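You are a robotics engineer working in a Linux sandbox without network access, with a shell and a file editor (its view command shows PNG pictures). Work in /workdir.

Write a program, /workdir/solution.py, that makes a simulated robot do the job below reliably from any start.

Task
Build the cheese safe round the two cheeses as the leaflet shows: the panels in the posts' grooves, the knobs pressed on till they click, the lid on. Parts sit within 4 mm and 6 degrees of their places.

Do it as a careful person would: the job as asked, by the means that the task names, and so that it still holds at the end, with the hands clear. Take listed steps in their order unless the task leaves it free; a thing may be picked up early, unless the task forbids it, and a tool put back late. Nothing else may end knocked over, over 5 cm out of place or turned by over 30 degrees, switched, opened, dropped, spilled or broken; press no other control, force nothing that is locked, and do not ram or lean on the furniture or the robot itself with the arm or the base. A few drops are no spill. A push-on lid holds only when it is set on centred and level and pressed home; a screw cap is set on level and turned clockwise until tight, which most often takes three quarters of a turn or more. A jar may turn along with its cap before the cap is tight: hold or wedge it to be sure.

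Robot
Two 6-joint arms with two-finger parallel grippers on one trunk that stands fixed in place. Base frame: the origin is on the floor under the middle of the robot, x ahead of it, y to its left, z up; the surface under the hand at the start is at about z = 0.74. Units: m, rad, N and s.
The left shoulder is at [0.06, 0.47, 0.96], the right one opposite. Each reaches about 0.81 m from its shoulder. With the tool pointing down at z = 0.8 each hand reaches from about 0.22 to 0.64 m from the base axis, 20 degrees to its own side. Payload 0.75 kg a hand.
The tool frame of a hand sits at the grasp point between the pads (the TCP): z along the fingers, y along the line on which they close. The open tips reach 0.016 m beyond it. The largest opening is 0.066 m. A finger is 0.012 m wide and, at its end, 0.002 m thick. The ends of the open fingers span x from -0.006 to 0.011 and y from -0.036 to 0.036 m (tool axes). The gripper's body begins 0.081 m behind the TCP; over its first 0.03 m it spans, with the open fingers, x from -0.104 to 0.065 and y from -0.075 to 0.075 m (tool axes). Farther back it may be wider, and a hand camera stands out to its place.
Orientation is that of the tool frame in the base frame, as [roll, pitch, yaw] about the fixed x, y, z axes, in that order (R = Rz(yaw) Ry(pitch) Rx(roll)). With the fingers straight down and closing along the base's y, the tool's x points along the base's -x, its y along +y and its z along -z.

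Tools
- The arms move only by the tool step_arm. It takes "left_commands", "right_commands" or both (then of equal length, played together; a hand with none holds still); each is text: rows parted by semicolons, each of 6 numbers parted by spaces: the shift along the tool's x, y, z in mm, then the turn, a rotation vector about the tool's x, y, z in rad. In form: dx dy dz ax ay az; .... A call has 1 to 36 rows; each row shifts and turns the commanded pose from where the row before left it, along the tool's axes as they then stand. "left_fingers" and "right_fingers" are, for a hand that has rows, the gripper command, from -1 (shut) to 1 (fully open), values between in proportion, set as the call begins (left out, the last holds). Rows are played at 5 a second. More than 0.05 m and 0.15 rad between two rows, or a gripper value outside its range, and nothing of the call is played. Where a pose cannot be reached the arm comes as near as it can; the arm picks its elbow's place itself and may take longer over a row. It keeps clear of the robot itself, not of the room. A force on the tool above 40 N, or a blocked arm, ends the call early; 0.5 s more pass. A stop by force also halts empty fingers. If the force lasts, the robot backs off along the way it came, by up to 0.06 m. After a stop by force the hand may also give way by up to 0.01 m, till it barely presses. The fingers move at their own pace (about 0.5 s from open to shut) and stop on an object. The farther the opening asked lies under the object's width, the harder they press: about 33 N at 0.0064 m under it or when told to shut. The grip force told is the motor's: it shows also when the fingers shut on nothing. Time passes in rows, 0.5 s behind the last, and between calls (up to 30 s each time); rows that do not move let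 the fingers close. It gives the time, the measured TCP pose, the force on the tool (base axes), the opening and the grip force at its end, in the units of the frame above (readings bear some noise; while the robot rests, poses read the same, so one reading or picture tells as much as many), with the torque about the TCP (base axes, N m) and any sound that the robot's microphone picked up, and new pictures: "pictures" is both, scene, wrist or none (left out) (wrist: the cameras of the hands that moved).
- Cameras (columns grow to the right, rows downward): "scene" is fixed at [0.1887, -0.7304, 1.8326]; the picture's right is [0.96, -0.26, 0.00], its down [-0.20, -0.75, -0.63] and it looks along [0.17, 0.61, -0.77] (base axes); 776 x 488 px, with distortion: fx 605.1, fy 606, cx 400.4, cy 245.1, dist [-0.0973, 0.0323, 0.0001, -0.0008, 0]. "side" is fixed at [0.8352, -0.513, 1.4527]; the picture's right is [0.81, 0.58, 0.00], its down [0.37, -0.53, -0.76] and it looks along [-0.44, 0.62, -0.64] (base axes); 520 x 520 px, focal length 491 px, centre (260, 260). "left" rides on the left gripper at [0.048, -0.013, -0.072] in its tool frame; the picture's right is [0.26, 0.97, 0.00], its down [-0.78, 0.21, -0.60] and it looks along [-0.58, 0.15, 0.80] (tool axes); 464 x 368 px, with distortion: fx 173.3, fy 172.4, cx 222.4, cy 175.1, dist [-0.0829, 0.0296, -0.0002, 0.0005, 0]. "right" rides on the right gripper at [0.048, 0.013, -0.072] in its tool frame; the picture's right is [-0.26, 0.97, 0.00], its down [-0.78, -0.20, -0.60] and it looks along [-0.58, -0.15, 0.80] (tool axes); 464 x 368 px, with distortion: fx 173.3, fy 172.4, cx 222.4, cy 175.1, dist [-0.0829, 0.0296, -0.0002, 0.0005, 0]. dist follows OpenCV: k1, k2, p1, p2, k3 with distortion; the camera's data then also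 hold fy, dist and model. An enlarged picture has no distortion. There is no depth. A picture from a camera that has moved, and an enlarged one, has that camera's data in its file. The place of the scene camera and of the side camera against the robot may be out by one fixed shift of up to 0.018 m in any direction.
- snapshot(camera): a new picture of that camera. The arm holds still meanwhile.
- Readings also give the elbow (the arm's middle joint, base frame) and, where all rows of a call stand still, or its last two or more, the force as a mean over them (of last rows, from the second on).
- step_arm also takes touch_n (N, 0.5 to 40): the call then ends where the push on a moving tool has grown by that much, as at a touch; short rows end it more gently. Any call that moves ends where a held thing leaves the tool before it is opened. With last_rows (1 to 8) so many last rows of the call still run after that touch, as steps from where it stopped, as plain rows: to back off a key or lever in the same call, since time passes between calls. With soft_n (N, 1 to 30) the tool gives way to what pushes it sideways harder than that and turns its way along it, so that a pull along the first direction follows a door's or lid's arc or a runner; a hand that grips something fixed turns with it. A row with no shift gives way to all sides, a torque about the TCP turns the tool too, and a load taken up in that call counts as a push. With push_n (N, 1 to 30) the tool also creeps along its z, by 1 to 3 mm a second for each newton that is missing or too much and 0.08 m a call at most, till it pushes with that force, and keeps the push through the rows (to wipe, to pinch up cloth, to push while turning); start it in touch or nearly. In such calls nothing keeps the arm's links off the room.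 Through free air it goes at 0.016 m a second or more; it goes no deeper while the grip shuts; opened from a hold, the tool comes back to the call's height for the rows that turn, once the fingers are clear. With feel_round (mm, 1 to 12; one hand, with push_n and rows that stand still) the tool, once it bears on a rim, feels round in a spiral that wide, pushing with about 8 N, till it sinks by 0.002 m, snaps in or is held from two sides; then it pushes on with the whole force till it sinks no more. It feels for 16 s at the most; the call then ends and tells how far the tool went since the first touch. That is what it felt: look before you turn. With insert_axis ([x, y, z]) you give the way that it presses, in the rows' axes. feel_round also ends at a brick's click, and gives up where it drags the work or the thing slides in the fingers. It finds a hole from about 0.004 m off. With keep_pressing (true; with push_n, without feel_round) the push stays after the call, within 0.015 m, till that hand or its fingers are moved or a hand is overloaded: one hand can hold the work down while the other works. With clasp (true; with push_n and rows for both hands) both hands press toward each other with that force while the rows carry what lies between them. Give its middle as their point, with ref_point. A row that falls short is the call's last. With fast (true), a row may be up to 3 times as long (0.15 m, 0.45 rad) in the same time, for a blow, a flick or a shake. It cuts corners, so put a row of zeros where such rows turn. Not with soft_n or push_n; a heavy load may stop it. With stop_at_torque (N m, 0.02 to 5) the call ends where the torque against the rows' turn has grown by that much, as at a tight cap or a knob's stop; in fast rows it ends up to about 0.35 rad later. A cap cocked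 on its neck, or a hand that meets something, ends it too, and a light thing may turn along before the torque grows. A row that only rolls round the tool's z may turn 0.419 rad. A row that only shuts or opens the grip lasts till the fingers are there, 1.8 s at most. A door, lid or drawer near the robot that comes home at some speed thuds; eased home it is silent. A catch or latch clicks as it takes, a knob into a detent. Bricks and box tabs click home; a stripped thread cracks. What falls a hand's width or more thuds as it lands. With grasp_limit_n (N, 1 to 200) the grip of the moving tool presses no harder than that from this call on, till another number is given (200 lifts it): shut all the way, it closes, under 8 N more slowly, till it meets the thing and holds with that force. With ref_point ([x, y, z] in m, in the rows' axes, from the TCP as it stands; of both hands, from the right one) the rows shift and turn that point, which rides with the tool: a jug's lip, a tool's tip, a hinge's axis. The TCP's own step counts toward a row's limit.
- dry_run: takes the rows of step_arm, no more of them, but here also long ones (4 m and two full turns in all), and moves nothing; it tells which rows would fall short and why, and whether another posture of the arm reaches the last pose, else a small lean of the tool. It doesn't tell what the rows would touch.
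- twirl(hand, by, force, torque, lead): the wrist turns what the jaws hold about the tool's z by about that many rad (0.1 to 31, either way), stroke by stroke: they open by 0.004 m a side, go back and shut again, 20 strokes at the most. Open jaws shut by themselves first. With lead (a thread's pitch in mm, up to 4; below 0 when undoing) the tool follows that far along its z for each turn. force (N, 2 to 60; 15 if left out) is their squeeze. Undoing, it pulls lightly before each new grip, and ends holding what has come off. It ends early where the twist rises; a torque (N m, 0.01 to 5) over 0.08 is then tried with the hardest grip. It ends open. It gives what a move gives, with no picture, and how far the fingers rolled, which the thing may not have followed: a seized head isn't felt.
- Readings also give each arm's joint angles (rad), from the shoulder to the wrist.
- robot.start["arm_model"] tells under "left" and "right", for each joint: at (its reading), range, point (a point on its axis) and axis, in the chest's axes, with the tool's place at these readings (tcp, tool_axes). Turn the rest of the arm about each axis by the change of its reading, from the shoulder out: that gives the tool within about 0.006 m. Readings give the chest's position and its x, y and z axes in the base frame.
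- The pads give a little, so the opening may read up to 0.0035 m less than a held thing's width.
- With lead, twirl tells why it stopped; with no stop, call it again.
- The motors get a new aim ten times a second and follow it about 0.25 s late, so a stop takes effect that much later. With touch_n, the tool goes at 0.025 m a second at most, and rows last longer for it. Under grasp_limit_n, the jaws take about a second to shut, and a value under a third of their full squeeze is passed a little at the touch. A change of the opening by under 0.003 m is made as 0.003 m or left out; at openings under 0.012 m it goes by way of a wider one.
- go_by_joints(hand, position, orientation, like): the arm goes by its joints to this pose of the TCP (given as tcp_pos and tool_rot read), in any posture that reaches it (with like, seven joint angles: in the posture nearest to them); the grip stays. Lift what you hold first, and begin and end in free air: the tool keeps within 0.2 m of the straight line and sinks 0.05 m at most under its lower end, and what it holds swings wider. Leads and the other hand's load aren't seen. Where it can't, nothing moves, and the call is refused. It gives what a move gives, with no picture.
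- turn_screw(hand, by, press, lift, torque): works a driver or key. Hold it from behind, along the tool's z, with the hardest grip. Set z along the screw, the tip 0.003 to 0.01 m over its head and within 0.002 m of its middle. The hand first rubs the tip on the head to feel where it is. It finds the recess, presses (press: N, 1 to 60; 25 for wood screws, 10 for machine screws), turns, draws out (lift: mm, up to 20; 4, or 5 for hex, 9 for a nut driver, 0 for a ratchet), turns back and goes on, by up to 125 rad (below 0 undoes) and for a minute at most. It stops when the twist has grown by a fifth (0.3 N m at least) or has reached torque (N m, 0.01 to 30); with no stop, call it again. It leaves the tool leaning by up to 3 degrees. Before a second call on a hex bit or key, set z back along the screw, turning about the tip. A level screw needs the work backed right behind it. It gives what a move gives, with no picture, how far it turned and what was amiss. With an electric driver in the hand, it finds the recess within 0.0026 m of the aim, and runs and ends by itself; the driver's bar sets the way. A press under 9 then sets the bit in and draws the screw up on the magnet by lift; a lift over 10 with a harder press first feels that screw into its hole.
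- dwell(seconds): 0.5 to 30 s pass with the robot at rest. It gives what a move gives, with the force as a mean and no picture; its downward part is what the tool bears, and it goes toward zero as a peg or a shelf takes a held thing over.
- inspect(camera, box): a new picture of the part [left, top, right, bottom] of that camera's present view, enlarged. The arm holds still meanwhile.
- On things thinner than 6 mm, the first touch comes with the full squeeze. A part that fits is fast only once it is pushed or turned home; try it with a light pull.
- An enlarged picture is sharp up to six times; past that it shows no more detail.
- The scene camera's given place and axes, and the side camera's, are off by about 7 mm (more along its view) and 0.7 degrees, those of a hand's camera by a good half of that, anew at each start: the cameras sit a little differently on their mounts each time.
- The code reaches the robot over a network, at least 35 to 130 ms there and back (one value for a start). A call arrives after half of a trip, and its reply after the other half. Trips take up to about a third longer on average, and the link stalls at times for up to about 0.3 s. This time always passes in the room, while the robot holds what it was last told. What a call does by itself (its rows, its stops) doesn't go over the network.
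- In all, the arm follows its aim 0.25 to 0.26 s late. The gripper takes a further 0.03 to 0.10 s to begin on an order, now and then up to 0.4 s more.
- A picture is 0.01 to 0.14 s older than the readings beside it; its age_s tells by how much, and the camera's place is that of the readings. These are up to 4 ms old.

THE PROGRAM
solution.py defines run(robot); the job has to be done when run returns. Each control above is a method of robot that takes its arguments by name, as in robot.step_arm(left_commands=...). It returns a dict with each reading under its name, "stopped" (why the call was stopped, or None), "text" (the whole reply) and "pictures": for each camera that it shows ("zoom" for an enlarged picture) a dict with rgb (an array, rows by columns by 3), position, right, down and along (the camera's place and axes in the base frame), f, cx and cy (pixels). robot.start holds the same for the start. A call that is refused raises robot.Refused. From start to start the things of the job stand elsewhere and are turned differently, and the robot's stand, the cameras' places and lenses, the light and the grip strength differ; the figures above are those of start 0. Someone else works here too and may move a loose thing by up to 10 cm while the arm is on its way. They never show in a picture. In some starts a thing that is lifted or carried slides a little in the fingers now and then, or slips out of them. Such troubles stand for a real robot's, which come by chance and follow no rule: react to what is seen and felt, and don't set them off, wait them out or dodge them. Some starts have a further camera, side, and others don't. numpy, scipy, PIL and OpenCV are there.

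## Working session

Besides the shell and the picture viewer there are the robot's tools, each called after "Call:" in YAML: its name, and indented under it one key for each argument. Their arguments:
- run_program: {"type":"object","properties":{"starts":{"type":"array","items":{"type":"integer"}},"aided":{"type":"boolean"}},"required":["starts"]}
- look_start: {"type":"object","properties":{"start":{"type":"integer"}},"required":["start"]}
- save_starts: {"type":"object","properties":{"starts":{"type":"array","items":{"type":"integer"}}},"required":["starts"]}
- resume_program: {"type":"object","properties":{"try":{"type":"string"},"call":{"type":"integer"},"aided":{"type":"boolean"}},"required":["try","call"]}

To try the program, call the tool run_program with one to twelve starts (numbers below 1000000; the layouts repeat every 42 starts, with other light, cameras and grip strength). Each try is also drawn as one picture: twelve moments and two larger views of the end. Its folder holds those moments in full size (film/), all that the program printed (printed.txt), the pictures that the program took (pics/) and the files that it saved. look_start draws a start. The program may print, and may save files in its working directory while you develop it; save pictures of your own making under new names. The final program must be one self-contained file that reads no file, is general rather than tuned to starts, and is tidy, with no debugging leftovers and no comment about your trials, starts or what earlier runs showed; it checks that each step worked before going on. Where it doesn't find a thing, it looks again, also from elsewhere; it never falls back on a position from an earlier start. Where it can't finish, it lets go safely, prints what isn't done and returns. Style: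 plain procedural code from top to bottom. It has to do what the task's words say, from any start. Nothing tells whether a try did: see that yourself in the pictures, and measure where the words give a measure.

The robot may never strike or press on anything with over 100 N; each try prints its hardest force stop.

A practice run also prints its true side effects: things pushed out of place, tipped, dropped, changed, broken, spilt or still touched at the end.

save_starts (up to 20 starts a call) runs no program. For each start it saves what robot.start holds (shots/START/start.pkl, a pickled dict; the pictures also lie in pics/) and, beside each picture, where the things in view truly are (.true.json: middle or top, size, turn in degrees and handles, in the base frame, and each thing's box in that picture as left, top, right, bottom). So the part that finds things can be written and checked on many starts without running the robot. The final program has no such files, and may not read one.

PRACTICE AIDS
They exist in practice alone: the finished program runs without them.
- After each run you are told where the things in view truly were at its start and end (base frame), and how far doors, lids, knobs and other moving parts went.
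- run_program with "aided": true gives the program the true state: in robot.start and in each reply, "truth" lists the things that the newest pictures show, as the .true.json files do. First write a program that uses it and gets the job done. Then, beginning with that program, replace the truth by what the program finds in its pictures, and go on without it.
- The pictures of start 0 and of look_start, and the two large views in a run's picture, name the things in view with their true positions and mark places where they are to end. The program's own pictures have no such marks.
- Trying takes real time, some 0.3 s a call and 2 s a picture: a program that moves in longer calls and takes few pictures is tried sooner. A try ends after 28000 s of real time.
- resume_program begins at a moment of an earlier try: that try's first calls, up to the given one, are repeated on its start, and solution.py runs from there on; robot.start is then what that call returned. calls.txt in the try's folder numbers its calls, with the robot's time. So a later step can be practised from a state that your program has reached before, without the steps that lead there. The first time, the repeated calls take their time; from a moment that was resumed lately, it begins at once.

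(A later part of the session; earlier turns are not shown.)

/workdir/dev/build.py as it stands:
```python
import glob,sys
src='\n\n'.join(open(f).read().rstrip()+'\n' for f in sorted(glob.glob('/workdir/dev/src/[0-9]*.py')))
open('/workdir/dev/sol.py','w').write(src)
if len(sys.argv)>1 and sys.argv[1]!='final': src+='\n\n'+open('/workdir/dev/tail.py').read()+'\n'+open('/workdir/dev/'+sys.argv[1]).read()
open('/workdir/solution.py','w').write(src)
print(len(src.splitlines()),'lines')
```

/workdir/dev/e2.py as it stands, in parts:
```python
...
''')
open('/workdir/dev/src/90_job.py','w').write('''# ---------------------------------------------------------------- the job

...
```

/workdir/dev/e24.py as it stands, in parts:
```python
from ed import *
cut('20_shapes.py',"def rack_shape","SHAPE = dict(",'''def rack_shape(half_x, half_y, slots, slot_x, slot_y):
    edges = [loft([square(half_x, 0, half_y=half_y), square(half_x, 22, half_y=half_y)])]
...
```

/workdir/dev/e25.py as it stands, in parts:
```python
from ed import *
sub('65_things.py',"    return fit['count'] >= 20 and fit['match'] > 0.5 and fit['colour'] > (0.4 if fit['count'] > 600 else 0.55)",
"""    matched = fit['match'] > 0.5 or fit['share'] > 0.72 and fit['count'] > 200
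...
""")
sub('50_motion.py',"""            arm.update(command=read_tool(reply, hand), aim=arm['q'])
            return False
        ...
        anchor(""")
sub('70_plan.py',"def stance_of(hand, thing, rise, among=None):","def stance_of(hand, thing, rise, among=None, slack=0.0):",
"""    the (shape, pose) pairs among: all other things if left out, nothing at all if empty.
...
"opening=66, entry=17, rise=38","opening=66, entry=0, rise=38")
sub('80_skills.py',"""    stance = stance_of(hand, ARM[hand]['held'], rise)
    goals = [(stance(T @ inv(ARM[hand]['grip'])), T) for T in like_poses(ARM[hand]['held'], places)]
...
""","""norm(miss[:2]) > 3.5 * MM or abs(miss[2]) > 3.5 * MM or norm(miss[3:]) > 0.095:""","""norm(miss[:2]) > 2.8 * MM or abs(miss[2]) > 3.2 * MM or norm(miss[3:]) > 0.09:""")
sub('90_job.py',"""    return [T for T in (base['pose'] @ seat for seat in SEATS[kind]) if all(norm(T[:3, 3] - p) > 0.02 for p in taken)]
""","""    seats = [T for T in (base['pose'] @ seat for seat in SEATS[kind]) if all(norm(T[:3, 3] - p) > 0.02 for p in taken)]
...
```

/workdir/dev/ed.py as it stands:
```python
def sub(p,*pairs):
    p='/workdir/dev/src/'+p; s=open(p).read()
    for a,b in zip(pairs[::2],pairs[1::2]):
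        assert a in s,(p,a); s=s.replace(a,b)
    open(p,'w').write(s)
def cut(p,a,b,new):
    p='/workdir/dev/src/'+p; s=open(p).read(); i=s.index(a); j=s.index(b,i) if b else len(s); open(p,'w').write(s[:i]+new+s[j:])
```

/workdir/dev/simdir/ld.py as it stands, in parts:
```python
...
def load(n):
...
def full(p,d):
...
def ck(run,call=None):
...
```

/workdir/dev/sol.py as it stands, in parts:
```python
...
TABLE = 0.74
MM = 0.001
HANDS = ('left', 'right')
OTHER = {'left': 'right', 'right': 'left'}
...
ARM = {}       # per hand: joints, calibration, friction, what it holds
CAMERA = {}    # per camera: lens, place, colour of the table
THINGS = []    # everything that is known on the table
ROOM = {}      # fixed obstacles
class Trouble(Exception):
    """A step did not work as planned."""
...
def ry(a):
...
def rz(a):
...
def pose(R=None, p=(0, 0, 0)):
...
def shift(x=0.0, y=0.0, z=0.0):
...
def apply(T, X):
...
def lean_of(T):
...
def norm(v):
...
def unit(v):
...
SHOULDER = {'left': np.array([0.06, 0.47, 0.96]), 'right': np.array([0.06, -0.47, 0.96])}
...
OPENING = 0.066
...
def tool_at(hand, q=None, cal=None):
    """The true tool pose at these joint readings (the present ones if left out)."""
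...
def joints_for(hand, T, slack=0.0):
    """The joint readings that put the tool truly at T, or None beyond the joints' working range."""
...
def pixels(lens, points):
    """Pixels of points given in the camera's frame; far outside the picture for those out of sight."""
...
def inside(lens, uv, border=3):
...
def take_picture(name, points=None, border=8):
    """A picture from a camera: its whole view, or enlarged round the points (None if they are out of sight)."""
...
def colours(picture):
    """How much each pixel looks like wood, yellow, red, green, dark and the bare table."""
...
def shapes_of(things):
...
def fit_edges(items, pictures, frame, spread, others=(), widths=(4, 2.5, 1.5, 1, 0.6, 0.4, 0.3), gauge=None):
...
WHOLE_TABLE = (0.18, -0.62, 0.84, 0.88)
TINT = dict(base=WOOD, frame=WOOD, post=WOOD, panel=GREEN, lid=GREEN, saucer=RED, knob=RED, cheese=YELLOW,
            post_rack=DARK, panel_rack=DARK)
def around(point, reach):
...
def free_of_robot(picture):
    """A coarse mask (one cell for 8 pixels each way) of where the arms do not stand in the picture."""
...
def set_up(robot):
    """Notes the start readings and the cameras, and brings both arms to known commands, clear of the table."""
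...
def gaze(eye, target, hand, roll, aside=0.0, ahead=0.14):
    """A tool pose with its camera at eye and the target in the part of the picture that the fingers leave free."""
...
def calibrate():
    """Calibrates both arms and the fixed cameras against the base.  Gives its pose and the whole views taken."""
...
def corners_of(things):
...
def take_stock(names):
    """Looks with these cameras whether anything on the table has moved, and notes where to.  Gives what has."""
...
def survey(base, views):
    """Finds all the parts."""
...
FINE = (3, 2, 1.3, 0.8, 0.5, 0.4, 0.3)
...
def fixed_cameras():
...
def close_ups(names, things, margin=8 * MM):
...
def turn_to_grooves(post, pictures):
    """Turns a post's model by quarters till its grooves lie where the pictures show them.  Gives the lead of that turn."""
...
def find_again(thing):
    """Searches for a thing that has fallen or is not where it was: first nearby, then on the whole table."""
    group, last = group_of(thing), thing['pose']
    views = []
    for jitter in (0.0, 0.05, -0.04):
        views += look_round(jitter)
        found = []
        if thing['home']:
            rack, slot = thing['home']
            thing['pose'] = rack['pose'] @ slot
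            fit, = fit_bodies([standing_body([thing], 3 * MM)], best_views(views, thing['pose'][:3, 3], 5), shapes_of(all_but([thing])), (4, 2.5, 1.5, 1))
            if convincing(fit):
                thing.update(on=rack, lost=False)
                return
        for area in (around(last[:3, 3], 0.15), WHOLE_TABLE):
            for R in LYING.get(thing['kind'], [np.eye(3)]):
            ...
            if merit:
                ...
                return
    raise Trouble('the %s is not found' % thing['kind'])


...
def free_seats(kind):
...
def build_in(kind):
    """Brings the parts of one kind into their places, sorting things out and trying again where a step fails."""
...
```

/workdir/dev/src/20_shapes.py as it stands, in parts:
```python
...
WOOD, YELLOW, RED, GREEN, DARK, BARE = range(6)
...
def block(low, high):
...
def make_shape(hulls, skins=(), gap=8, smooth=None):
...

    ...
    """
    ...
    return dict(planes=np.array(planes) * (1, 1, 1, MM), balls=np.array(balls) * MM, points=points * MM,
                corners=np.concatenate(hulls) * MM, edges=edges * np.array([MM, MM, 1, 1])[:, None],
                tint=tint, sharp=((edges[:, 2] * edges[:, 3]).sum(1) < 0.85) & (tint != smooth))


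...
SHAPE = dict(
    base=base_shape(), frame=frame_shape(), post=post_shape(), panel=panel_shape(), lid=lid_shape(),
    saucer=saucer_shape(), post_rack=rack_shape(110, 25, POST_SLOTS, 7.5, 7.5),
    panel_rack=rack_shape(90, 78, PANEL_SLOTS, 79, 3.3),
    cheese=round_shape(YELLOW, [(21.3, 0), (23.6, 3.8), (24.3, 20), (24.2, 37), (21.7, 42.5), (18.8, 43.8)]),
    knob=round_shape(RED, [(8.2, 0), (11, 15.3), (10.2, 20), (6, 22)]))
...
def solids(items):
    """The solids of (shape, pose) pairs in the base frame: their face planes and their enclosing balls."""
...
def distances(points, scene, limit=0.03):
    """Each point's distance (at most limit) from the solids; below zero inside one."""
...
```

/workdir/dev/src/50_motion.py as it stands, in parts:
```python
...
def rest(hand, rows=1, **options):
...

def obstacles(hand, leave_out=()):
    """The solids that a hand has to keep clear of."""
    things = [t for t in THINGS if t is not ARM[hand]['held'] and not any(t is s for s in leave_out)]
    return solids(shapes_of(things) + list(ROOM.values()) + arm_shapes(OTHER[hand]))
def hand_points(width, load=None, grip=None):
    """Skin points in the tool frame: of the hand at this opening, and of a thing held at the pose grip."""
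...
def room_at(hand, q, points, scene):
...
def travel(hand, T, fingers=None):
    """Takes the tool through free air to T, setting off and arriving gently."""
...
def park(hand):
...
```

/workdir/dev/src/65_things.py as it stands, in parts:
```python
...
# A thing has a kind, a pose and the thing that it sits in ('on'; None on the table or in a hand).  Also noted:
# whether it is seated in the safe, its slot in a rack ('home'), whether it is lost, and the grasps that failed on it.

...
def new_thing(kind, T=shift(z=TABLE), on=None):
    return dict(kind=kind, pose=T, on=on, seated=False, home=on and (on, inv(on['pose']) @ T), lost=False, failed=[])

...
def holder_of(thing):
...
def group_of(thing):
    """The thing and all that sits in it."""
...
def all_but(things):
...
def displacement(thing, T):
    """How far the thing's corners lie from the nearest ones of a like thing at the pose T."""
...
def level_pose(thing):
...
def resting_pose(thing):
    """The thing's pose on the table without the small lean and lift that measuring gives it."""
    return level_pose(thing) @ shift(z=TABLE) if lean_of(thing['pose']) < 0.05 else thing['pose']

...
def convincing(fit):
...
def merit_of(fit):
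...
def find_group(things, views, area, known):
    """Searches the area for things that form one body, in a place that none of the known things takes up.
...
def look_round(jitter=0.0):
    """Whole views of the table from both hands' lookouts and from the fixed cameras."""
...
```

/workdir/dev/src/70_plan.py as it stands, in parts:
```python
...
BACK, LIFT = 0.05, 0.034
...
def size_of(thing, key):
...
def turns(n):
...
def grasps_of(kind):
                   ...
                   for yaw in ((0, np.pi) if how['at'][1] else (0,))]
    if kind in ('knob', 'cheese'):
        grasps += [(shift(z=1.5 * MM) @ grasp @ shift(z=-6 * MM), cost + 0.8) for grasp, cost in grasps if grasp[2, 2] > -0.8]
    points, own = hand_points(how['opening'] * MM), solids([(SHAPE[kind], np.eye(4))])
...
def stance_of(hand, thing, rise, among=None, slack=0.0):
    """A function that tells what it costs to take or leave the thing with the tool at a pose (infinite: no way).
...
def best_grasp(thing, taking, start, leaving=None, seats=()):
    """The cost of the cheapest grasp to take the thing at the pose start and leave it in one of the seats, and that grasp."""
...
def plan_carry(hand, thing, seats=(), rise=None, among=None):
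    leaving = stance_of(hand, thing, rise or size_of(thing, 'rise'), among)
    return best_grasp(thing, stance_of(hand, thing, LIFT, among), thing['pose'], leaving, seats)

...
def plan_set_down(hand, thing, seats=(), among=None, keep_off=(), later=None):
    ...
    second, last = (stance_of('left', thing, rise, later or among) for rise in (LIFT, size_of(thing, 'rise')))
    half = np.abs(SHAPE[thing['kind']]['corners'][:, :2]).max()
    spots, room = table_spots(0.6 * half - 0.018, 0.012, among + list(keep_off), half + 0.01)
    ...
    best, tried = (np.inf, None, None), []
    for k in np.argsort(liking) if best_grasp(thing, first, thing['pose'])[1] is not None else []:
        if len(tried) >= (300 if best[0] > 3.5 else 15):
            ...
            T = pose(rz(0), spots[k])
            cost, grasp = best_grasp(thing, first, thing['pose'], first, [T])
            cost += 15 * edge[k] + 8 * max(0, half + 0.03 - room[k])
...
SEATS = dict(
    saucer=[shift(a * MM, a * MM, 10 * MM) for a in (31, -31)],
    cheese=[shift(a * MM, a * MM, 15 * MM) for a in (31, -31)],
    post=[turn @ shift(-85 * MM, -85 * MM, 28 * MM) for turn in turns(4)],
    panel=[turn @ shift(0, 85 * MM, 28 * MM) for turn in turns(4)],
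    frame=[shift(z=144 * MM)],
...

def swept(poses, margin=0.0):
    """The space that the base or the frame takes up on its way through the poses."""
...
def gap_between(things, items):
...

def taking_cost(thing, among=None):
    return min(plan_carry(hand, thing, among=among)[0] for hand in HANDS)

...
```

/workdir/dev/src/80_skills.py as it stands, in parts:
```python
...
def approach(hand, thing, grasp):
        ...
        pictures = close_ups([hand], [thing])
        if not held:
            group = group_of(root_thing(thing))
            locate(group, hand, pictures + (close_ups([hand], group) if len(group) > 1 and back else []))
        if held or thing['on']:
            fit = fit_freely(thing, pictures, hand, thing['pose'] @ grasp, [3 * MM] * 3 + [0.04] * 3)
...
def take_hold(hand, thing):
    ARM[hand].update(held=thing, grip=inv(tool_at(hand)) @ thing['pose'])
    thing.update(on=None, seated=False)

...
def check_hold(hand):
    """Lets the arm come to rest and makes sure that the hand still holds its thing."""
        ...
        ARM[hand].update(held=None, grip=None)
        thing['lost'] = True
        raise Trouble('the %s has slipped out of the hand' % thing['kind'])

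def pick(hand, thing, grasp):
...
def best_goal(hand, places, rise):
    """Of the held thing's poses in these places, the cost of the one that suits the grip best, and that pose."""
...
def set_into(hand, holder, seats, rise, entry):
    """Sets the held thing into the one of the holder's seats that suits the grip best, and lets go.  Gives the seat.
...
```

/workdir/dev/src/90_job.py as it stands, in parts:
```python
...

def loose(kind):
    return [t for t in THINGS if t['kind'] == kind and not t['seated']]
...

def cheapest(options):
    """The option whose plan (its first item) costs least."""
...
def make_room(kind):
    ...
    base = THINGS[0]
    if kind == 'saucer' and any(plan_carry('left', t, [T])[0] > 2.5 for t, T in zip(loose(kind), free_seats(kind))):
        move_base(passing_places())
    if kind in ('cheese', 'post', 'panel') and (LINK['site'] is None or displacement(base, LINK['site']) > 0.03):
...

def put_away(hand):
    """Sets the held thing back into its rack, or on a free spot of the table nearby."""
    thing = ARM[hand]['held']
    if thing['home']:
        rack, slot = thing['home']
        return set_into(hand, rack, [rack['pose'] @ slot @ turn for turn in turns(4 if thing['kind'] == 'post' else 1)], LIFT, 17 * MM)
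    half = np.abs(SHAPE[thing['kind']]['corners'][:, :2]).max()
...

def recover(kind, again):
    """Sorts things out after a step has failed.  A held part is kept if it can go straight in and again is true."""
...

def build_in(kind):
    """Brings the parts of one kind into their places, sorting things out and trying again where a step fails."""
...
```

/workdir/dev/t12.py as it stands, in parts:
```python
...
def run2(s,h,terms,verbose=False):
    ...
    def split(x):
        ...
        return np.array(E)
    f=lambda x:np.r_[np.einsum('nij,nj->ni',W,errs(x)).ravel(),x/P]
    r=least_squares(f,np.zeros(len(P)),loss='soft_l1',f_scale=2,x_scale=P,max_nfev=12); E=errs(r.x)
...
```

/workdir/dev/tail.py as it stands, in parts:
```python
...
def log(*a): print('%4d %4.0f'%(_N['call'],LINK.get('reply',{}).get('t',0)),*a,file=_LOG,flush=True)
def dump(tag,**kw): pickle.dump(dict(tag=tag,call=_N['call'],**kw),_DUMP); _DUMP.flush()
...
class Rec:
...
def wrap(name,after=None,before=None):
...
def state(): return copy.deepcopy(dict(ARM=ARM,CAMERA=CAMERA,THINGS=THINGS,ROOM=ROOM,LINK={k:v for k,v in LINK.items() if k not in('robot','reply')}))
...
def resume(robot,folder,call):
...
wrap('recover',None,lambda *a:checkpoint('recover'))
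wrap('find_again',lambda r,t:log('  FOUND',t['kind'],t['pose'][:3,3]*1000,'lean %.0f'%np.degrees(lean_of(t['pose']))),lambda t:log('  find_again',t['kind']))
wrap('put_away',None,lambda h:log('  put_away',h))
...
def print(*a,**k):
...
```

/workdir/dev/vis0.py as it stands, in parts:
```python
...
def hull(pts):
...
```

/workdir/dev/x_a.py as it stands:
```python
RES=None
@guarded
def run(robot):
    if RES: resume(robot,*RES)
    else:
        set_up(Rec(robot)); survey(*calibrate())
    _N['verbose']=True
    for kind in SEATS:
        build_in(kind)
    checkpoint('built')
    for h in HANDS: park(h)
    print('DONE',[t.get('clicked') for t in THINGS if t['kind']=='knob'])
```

```bash
cd /workdir/dev && cat > src/85_recover.py <<'E'
# ---------------------------------------------------------------- finding what has fallen

def middle_of(thing):
    corners = SHAPE[thing['kind']]['corners']
    return apply(thing['pose'], (corners.min(0) + corners.max(0)) / 2)


def evidence(picture, tint, known):
    """Per pixel: 1 where the colour shows though no known thing has it, 0 where they or an arm may hide it, else -1."""
    view, size = inv(picture['pose']), picture['rgb'].shape[:2]
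    cover = np.zeros(size, np.uint8)
    hulls = [(apply(view @ t['pose'], hull), TINT[t['kind']]) for t in known for hull in SHAPE[t['kind']]['hulls']]
    for corners, colour in sorted(hulls, key=lambda hull: -(hull[0] @ view[:3, 2]).max()):
        outline = pixels(picture['lens'], corners)
        if np.abs(outline).max() < 5000:
            alike = colour == tint or {colour, tint} == {WOOD, YELLOW}
            cv2.fillConvexPoly(cover, cv2.convexHull(np.round(outline).astype(np.int32)), 2 if alike else 1)
    margin = int(4 * MM * picture['lens']['f'][0] / (picture['pose'][2, 3] - TABLE)) + 1
    cover = cv2.dilate(cover, np.ones((2 * margin + 1,) * 2, np.uint8))
    arms = np.kron(~free_of_robot(picture), np.ones((8, 8), bool))[:size[0], :size[1]]
    shown = colours(picture)[..., tint]
    return np.where(cover == 2, 0.3 * shown - 0.15, np.maximum(2 * shown - 1, np.where(arms | (cover > 0), -0.15, -1)))


def likely_poses(thing, views, low, high, count):
    """Poses, in any attitude, in which a thing between two corners of space lies best within its colour in all views."""
    shape, random, known = SHAPE[thing['kind']], np.random.default_rng(0), all_but([thing])
    maps, scene = [evidence(view, TINT[thing['kind']], known) for view in views], solids(shapes_of(known))

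    def support(points):
        total, seen = np.where(points[:, 2] < TABLE - 4 * MM, -len(views), 0.0), 1
        for view, values in zip(views, maps):
            uv = pixels(view['lens'], apply(inv(view['pose']), points))
            within = inside(view['lens'], uv, 0)
            u, v = np.round(uv * within[:, None]).astype(int).T
            total, seen = total + within * values[v, u], seen + within
        return total / seen

    step = max(4 * MM, (np.prod(np.subtract(high, low)) / 4e5) ** (1 / 3))
    grid = np.stack(np.meshgrid(*[np.arange(a, b, step) for a, b in zip(low, high)]), -1).reshape(-1, 3)
    weight = np.exp(12 * support(grid)) * (distances(grid, scene, 0.004) > 0)
    edges = shape['edges'][shape['tint'] == TINT[thing['kind']]]
    length = norm(edges[:, 1] - edges[:, 0])
    edges, middle = edges[random.choice(len(edges), 70, p=length / length.sum())], middle_of(new_thing(thing['kind'], np.eye(4)))
    skin = edges[:, 0] + random.random((70, 1)) * (edges[:, 1] - edges[:, 0]) - MM * unit(edges[:, 2] + edges[:, 3]) - middle
    R = Rotation.from_euler('zxz', random.uniform(-np.pi, np.pi, (900, 3))).as_matrix()
    p = grid[random.choice(len(grid), 900, p=weight / weight.sum())] - np.einsum('nij,nj->ni', R, skin[random.integers(70, size=900)])
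    score, radius = np.full(900, -np.inf), norm(skin).max()
    for spread in radius * np.geomspace(0.45, 0.02, 110):
        trial_R = Rotation.from_rotvec(random.normal(0, spread / radius, p.shape)).as_matrix() @ R
        trial_p = p + random.normal(0, spread / 2, p.shape)
        points = (skin @ trial_R.transpose(0, 2, 1) + trial_p[:, None]).reshape(-1, 3)
        value = support(points).reshape(len(p), -1).mean(1)
        better = value > score
        R[better], p[better], score[better] = trial_R[better], trial_p[better], value[better]
        keep = np.argsort(-score)[:max(120, int(0.98 * len(p)))]
        R, p, score = R[keep], p[keep], score[keep]
    found = []
    for T in (pose(turn, place) @ shift(*-middle) for turn, place in zip(R, p)):
        if len(found) < count and all(displacement(new_thing(thing['kind'], T), other) > 0.25 * radius for other in found):
            found.append(T)
    return found


def views_round(point, height, points=None):
    """Pictures of a place from the fixed cameras and from three sides with the nearer hand, enlarged round any points."""
    hand = min(HANDS, key=lambda h: norm((point - SHOULDER[h])[:2]) + (ARM[h]['held'] is not None))
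    park(OTHER[hand])
    views, toward = [], unit((SHOULDER[hand] - point) * (1, 1, 0))
    for turn in (0, 1.4, -1.4):
        for rise, back in itertools.product((0, 0.05, 0.1, 0.16), (0, 0.06)):
            eye = point + rz(turn) @ toward * 0.45 * height + back * toward + (0, 0, height + rise)
            q = joints_for(hand, gaze(eye, point, hand, 0.0))
            if q is not None and room_at(hand, q, hand_points(OPENING), obstacles(hand)) > 0.03:
                travel(hand, tool_at(hand, q))
                rest(hand)
                views += [take_picture(name, points) for name in [hand] + fixed_cameras() * (turn == 0)]
                break
    return hand, [view for view in views if view]


def make_out(thing, point):
    """Looks closely at a place and fits the thing there, however it lies.  Tells whether it is there."""
    size = np.ptp(SHAPE[thing['kind']]['corners'], axis=0).max()
    low, high = np.maximum(point - 0.7 * size - 0.015, (0, -1, TABLE)), point + 0.7 * size + 0.015
    hand, views = views_round(point, 0.13 + 0.6 * size, block(low, high))
    middle = shift(*middle_of(new_thing(thing['kind'], np.eye(4))))
    starts = likely_poses(thing, views, low, high, 10)
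    starts += [T @ middle @ pose(ry(np.pi)) @ inv(middle) for T in starts]
    starts += [T for T in free_seats(thing['kind']) if norm(T[:3, 3] - point) < size]
    fits, others = [], shapes_of(all_but([thing]))
    for T in starts:
        fit = fit_edges([(SHAPE[thing['kind']], T)], views, T @ middle, [5 * MM] * 3 + [8 * MM / size] * 3, others, (5, 4) + FINE[:5], hand)
        fit['pose'] = fit['motion'] @ T
        if convincing(fit) and gap_between([new_thing(thing['kind'], fit['pose'])], others + [ROOM['table']]) > -6 * MM:
            fits.append(fit)
    if fits:
        most = max(fit['count'] for fit in fits)
        thing['pose'] = max(fits, key=lambda fit: merit_of(fit) * min(1, 1.5 * fit['count'] / most))['pose']
    return bool(fits)


def find_again(thing):
    """Searches for a thing that has fallen or is not where it was: first nearby, then on the whole table."""
    group, last = group_of(thing), middle_of(thing) * (1, 1, 0) + (0, 0, TABLE)
    for jitter in (None, 0.0, 0.05, -0.04):
        views = views_round(last, 0.3)[1] if jitter is None else look_round(jitter)
        area = around(last, 0.2) if jitter is None else WHOLE_TABLE
        if thing['kind'] not in SEATS:
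            thing['lost'] = not find_group(group, views, area, all_but(group))
        else:
            places = []
            for T in likely_poses(thing, views, (*area[:2], TABLE), (*area[2:], TABLE + 0.2), 12):
                place = middle_of(new_thing(thing['kind'], T))
                if thing['lost'] and len(places) < 2 and all(norm(place - other) > 0.04 for other in places):
                    places.append(place)
                    thing['lost'] = not make_out(thing, place)
        if not thing['lost']:
            thing.update(on=None, askew=lean_of(thing['pose']) > 0.05 or abs(thing['pose'][2, 3] - TABLE) > 5 * MM)
            if thing['kind'] == 'post':
                turn_to_grooves(thing, close_ups(list(CAMERA), [thing]))
            return
    raise Trouble('the %s is not found' % thing['kind'])
E
python - <<'E'
from ed import *
sub('20_shapes.py',"corners=np.concatenate(hulls) * MM, edges","hulls=[corners * MM for corners in hulls], corners=np.concatenate(hulls) * MM,\n                edges")
sub('65_things.py',"""# whether it is seated in the safe, its slot in a rack ('home'), whether it is lost, and the grasps that failed on it.""",
"""# whether it is seated in the safe, its slot in a rack ('home'), whether it is lost or lies askew after a fall,
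# and the grasps that failed on it.""",
"    return dict(kind=kind, pose=T, on=on, seated=False, home=on and (on, inv(on['pose']) @ T), lost=False, failed=[])",
"    home = on and (on, inv(on['pose']) @ T)\n    return dict(kind=kind, pose=T, on=on, seated=False, home=home, lost=False, askew=False, failed=[])",
'''    """The thing's pose on the table without the small lean and lift that measuring gives it."""
    return level_pose(thing) @ shift(z=TABLE) if lean_of(thing['pose']) < 0.05 else thing['pose']''',
'''    """The thing's pose; if it stands on the table, without the small lean and lift that measuring gives it."""
    return thing['pose'] if thing['on'] or thing['askew'] or holder_of(thing) else level_pose(thing) @ shift(z=TABLE)''')
sub('70_plan.py',"stance_of(hand, thing, LIFT, among), thing['pose'], leaving, seats)","stance_of(hand, thing, LIFT, among), resting_pose(thing), leaving, seats)",
"if best_grasp(thing, first, thing['pose'])[1] is not None","if best_grasp(thing, first, resting_pose(thing))[1] is not None",
"cost, grasp = best_grasp(thing, first, thing['pose'], first, [T])","cost, grasp = best_grasp(thing, first, resting_pose(thing), first, [T])",
"    if kind in ('knob', 'cheese'):\n        grasps +=","    if kind in ('knob', 'cheese', 'post'):\n        grasps +=")
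sub('80_skills.py',"        if not held:\n            group =","        if not held and not thing['askew']:\n            group =",
"        if held or thing['on']:","        if held or thing['on'] or thing['askew']:",
"    thing.update(on=None, seated=False)","    thing.update(on=None, seated=False, askew=False)")
sub('50_motion.py',"if t is not ARM[hand]['held'] and not any(t is s for s in leave_out)]","if t is not ARM[hand]['held'] and not t['lost']]",
"def obstacles(hand, leave_out=()):","def obstacles(hand):")
E
grep -n "obstacles(" src/*.py
```

```text
src/50_motion.py:109:def obstacles(hand):
src/50_motion.py:130:    arm, scene = ARM[hand], obstacles(hand)
src/60_calibrate.py:94:    random, scene, points, options = np.random.default_rng(1), obstacles(hand), hand_points(OPENING), []
src/85_recover.py:74:            if q is not None and room_at(hand, q, hand_points(OPENING), obstacles(hand)) > 0.03:
```

```bash
cd /workdir/dev && python - <<'E'
from ed import *
sub('50_motion.py',"if t is not ARM[hand]['held'] and not t['lost']]","if t is not ARM[hand]['held']]")
sub('80_skills.py',"""        thing['lost'] = True
        raise Trouble('the %s has slipped""","""        thing.update(lost=True, askew=True, pose=shift(z=TABLE - corners_of([thing])[:, 2].min()) @ thing['pose'])
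        raise Trouble('the %s has slipped""")
sub('85_recover.py',"""    starts += [T for T in free_seats(thing['kind']) if norm(T[:3, 3] - point) < size]
""","""    starts += [T for T in free_seats(thing['kind']) + slots_of(thing) + [thing['pose']] if norm(T[:3, 3] - point) < size]
""")
cut('85_recover.py','def find_again',None,'''def find_again(thing):
    """Searches for a thing that has fallen or is not where it was: first nearby, then on the whole table."""
    group, before, last = group_of(thing), thing['pose'], middle_of(thing)
    for jitter in (None, 0.0, 0.05, -0.04):
        views = views_round(last, 0.3)[1] if jitter is None else look_round(jitter)
        area = around(last, 0.2) if jitter is None else WHOLE_TABLE
        if thing['kind'] not in SEATS:
            thing['lost'] = not find_group(group, views, area, all_but(group))
        else:
            places = []
            for T in likely_poses(thing, views, (*area[:2], TABLE), (*area[2:], TABLE + 0.2), 12):
                place = middle_of(new_thing(thing['kind'], T))
                places += [place] * all(norm(place - other) > 0.04 for other in places)
            thing['lost'] = not any(make_out(thing, place) for place in places[:2] + [last] * (jitter is None))
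        if not thing['lost']:
            break
    else:
        raise Trouble('the %s is not found' % thing['kind'])
    if any(displacement(thing, T) < 8 * MM for T in slots_of(thing)):
        thing['on'] = thing['home'][0]
    elif displacement(thing, before) > 8 * MM:
        thing['on'] = None
    thing['askew'] = not thing['on'] and (lean_of(thing['pose']) > 0.06 or abs(thing['pose'][2, 3] - TABLE) > 6 * MM)
    if thing['kind'] == 'post':
        turn_to_grooves(thing, close_ups(list(CAMERA), [thing]))
''')
cut('90_job.py','def put_away','    half = np.abs','''def put_away(hand):
    """Sets the held thing back into its rack, or on a free spot of the table nearby."""
    thing = ARM[hand]['held']
    if thing['home']:
        return set_into(hand, thing['home'][0], slots_of(thing), LIFT, 17 * MM)
''')
cut('90_job.py','def recover','def build_in','''def pick_up_fallen(thing):
    """Takes a thing that lies askew with a grasp that lets it be set upright."""
    upright = slots_of(thing) or [shift(*middle_of(thing)[:2], TABLE) @ turn for turn in turns(4)]
    for slack in (0.0, 0.05):
        plans = [(best_grasp(thing, stance_of(hand, thing, LIFT, slack=slack), thing['pose'], stance_of(hand, thing, LIFT, []), upright), hand)
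                 for hand in HANDS]
        (_, grasp), hand = cheapest(plans)
        if grasp is not None:
            return pick(hand, thing, grasp)
    raise Trouble('the fallen %s cannot be taken' % thing['kind'])


def recover(kind, again):
    """Sorts things out after a step has failed.  A held part is kept if it can go straight in and again is true."""
    for hand in HANDS:
        if ARM[hand]['held']:
            check_hold(hand)
    take_stock(list(CAMERA))
    while True:
        holder = next((hand for hand in HANDS if ARM[hand]['held']), None)
        thing = ARM[holder]['held'] if holder else next((t for t in THINGS if t['lost'] or t['askew']), None)
        if thing is None:
            return
        if holder:
            in_order = again and thing['kind'] == kind and not any(t['lost'] or t['askew'] for t in THINGS)
            if in_order and best_goal(holder, free_seats(kind), size_of(thing, 'rise'))[0] < np.inf:
                return
            put_away(holder)
        elif thing['lost']:
            find_again(thing)
        else:
            pick_up_fallen(thing)


''')
sub('90_job.py',"""    if kind == 'saucer' and any(plan_carry('left', t, [T])[0] > 2.5 for t, T in zip(loose(kind), free_seats(kind))):
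""","""    if kind == 'saucer' and any(taking_cost(dict(loose(kind)[0], pose=T, on=base), hands=['left']) > 2.5 for T in free_seats(kind)):
""")
sub('70_plan.py','''def taking_cost(thing, among=None):
    return min(plan_carry(hand, thing, among=among)[0] for hand in HANDS)''','''def taking_cost(thing, among=None, hands=HANDS):
    return min(plan_carry(hand, thing, among=among)[0] for hand in hands)''')
# move seat helpers ahead
s=open('src/90_job.py').read(); i=s.index('def loose'); j=s.index('def cheapest'); part=s[i:j]; open('src/90_job.py','w').write(s[:i]+s[j:])
sub('70_plan.py','def swept(',part+'''def slots_of(thing):
    """The poses in which a post or panel stands in its slot of the rack."""
    if not thing['home']:
        return []
    rack, slot = thing['home']
    return [rack['pose'] @ slot @ turn for turn in turns(4 if thing['kind'] == 'post' else 1)]


def swept(''')
E
cat off.py | head -40
```

```text
from ld import *
L=pickle.load(open('/workdir/dev/states/layouts.pkl','rb'))
ST=pickle.load(open('/workdir/dev/states/1.pkl','rb'))[0]
def setup(s):
    restore(ST); sol.THINGS[:]=copy.deepcopy(L[s])
    for t in THINGS: t.update(seated=False,failed=[],lost=False,home=None)
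    LINK.update(site=None,heard='')
    for h in HANDS: ARM[h]['cal']=np.zeros(24); ARM[h]['q']=joints_for(h,PARK[h])
    base=THINGS[0]['pose']; ground=corners_of(THINGS)[:,:2]; LINK['ground']=ConvexHull(ground).equations; LINK['middle']=base[1,3]
    near=ground[np.abs(ground[:,1]-base[1,3])<0.12,0].max()
    ROOM['leaflet']=box_shape((0,-0.25,-0.05),(0.3,0.4,0.4))[0],pose(ry(0.3),(max(near+0.025,0.66),base[1,3],TABLE))
def draw(title=''):
    im=np.full((330,640,3),255,np.uint8); P=lambda X:np.c_[(0.75-X[:,1])*530,(0.8-X[:,0])*530].astype(np.int32)
    for t in THINGS:
        c=cv2.convexHull(P(corners_of([t]))); cv2.polylines(im,[c],True,dict(base=(0,0,0),frame=(0,120,200),lid=(0,150,0),panel=(0,200,0),knob=(0,0,255),saucer=(0,0,180),cheese=(0,200,200)).get(t['kind'],(120,120,120)),1)
    cv2.putText(im,title,(5,15),0,.5,(0,0,0)); return im
```

```bash
cd /workdir/dev && python - <<'E'
s=open('tail.py').read()
s=s.replace("""log('  FOUND',t['kind'],t['pose'][:3,3]*1000,'lean %.0f'%np.degrees(lean_of(t['pose']))),lambda t:log('  find_again',t['kind']))""",
"""log('  FOUND',t['kind'],middle_of(t)*1000,'lean %.0f'%np.degrees(lean_of(t['pose'])),'askew',t['askew'],'on',t['on'] and t['on']['kind'],'TRUE',_true(t)),lambda t:log('  find_again',t['kind']))
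def _true(t):
    c=[e for e in _N['truth'] or [] if ('small hard' if t['kind']=='cheese' else t['kind']) in e['name']]
    if not c: return None
    e=min(c,key=lambda e:norm(e['centre']-middle_of(t))); return (np.array(e['centre'])*1000).tolist(),e.get('tilt')
wrap('make_out',lambda r,t,p:log('  make_out',r,p*1000,_true(t)),lambda t,p:dump('make_out',state=state(),index=[k for k,x in enumerate(THINGS) if x is t][0],point=p))
def test_drops(wanted):
    rnd=np.random.default_rng(int(os.getcwd().split('start')[-1])+int(os.getcwd().split('/')[-1][:3])*1000); plain=follow
    def dropping(hand,path,learn=True,**o):
        t=ARM[hand]['held']
        if t and sys._getframe(1).f_code.co_name=='travel' and wanted.get(t['kind'],0)>0 and not t.get('tested') and len(path)>6:
            wanted[t['kind']]-=1; t['tested']=True; k=int(rnd.integers(3,len(path)-1)); w=ARM[hand]['width']
            plain(hand,path[:k],False); log('  TESTDROP',t['kind'],t['pose'][:3,3]*1000)
            plain(hand,path[k:k+2],False,fingers=size_of(t,'opening')); rest(hand,2); rest(hand,3,fingers=0.0); ARM[hand]['stopped']='test drop'
            return False
        return plain(hand,path,learn,**o)
    globals()['follow']=dropping""")
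open('tail.py','w').write(s)
open('x_d.py','w').write('''RES=None
@guarded
def run(robot):
    if RES: resume(robot,*RES)
    else:
        set_up(Rec(robot)); survey(*calibrate())
    n=int(os.getcwd().split('start')[-1])
    test_drops(dict(saucer=2,cheese=2,frame=n%2,knob=1))
    for kind in ('saucer','cheese'):
        build_in(kind)
    print('DONE')
''')
s=open('off.py').read().replace("lost=False,home=None","lost=False,home=None,askew=False"); open('off.py','w').write(s)
E
python build.py x_d.py && cat > t54.py <<'E'
from ld import *
# offline check of likely_poses on the views of an earlier find_again
run,a,b,kind=sys.argv[1],int(sys.argv[2]),int(sys.argv[3]),sys.argv[4]
D=load(run); ck(run,a)
for t in THINGS: t.setdefault('askew',False)
views=[full(e['pic'],e['dir']) for e in D if e['tag']=='pic' and a<e['call']<=b]
th=next(t for t in THINGS if t['lost']); t0=time.time()
for T in likely_poses(th,views,(*WHOLE_TABLE[:2],TABLE),(*WHOLE_TABLE[2:],TABLE+0.2),6): print(middle_of(new_thing(kind,T))*1000,np.degrees(lean_of(T)).round())
print(len(views),time.time()-t0)
E
python t54.py 018_start1 234 256 saucer; python t54.py 018_start8 347 370 cheese
```

```text
2371 lines
[555.55 497.54 757.99] 30.0
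[560.81 496.68 764.99] 142.0
[555.27 495.98 758.1 ] 28.0
[556.75 497.26 756.19] 20.0
[555.34 498.53 765.41] 71.0
[555.08 499.14 760.04] 41.0
13 3.5541863441467285
[ 480.84 -329.84  759.14] 5.0
[ 480.43 -330.89  760.33] 6.0
[ 481.39 -329.2   760.95] 9.0
[ 480.64 -331.12  759.79] 173.0
[ 480.66 -328.68  761.69] 162.0
[ 480.37 -330.06  761.26] 23.0
13 3.8130710124969482
```

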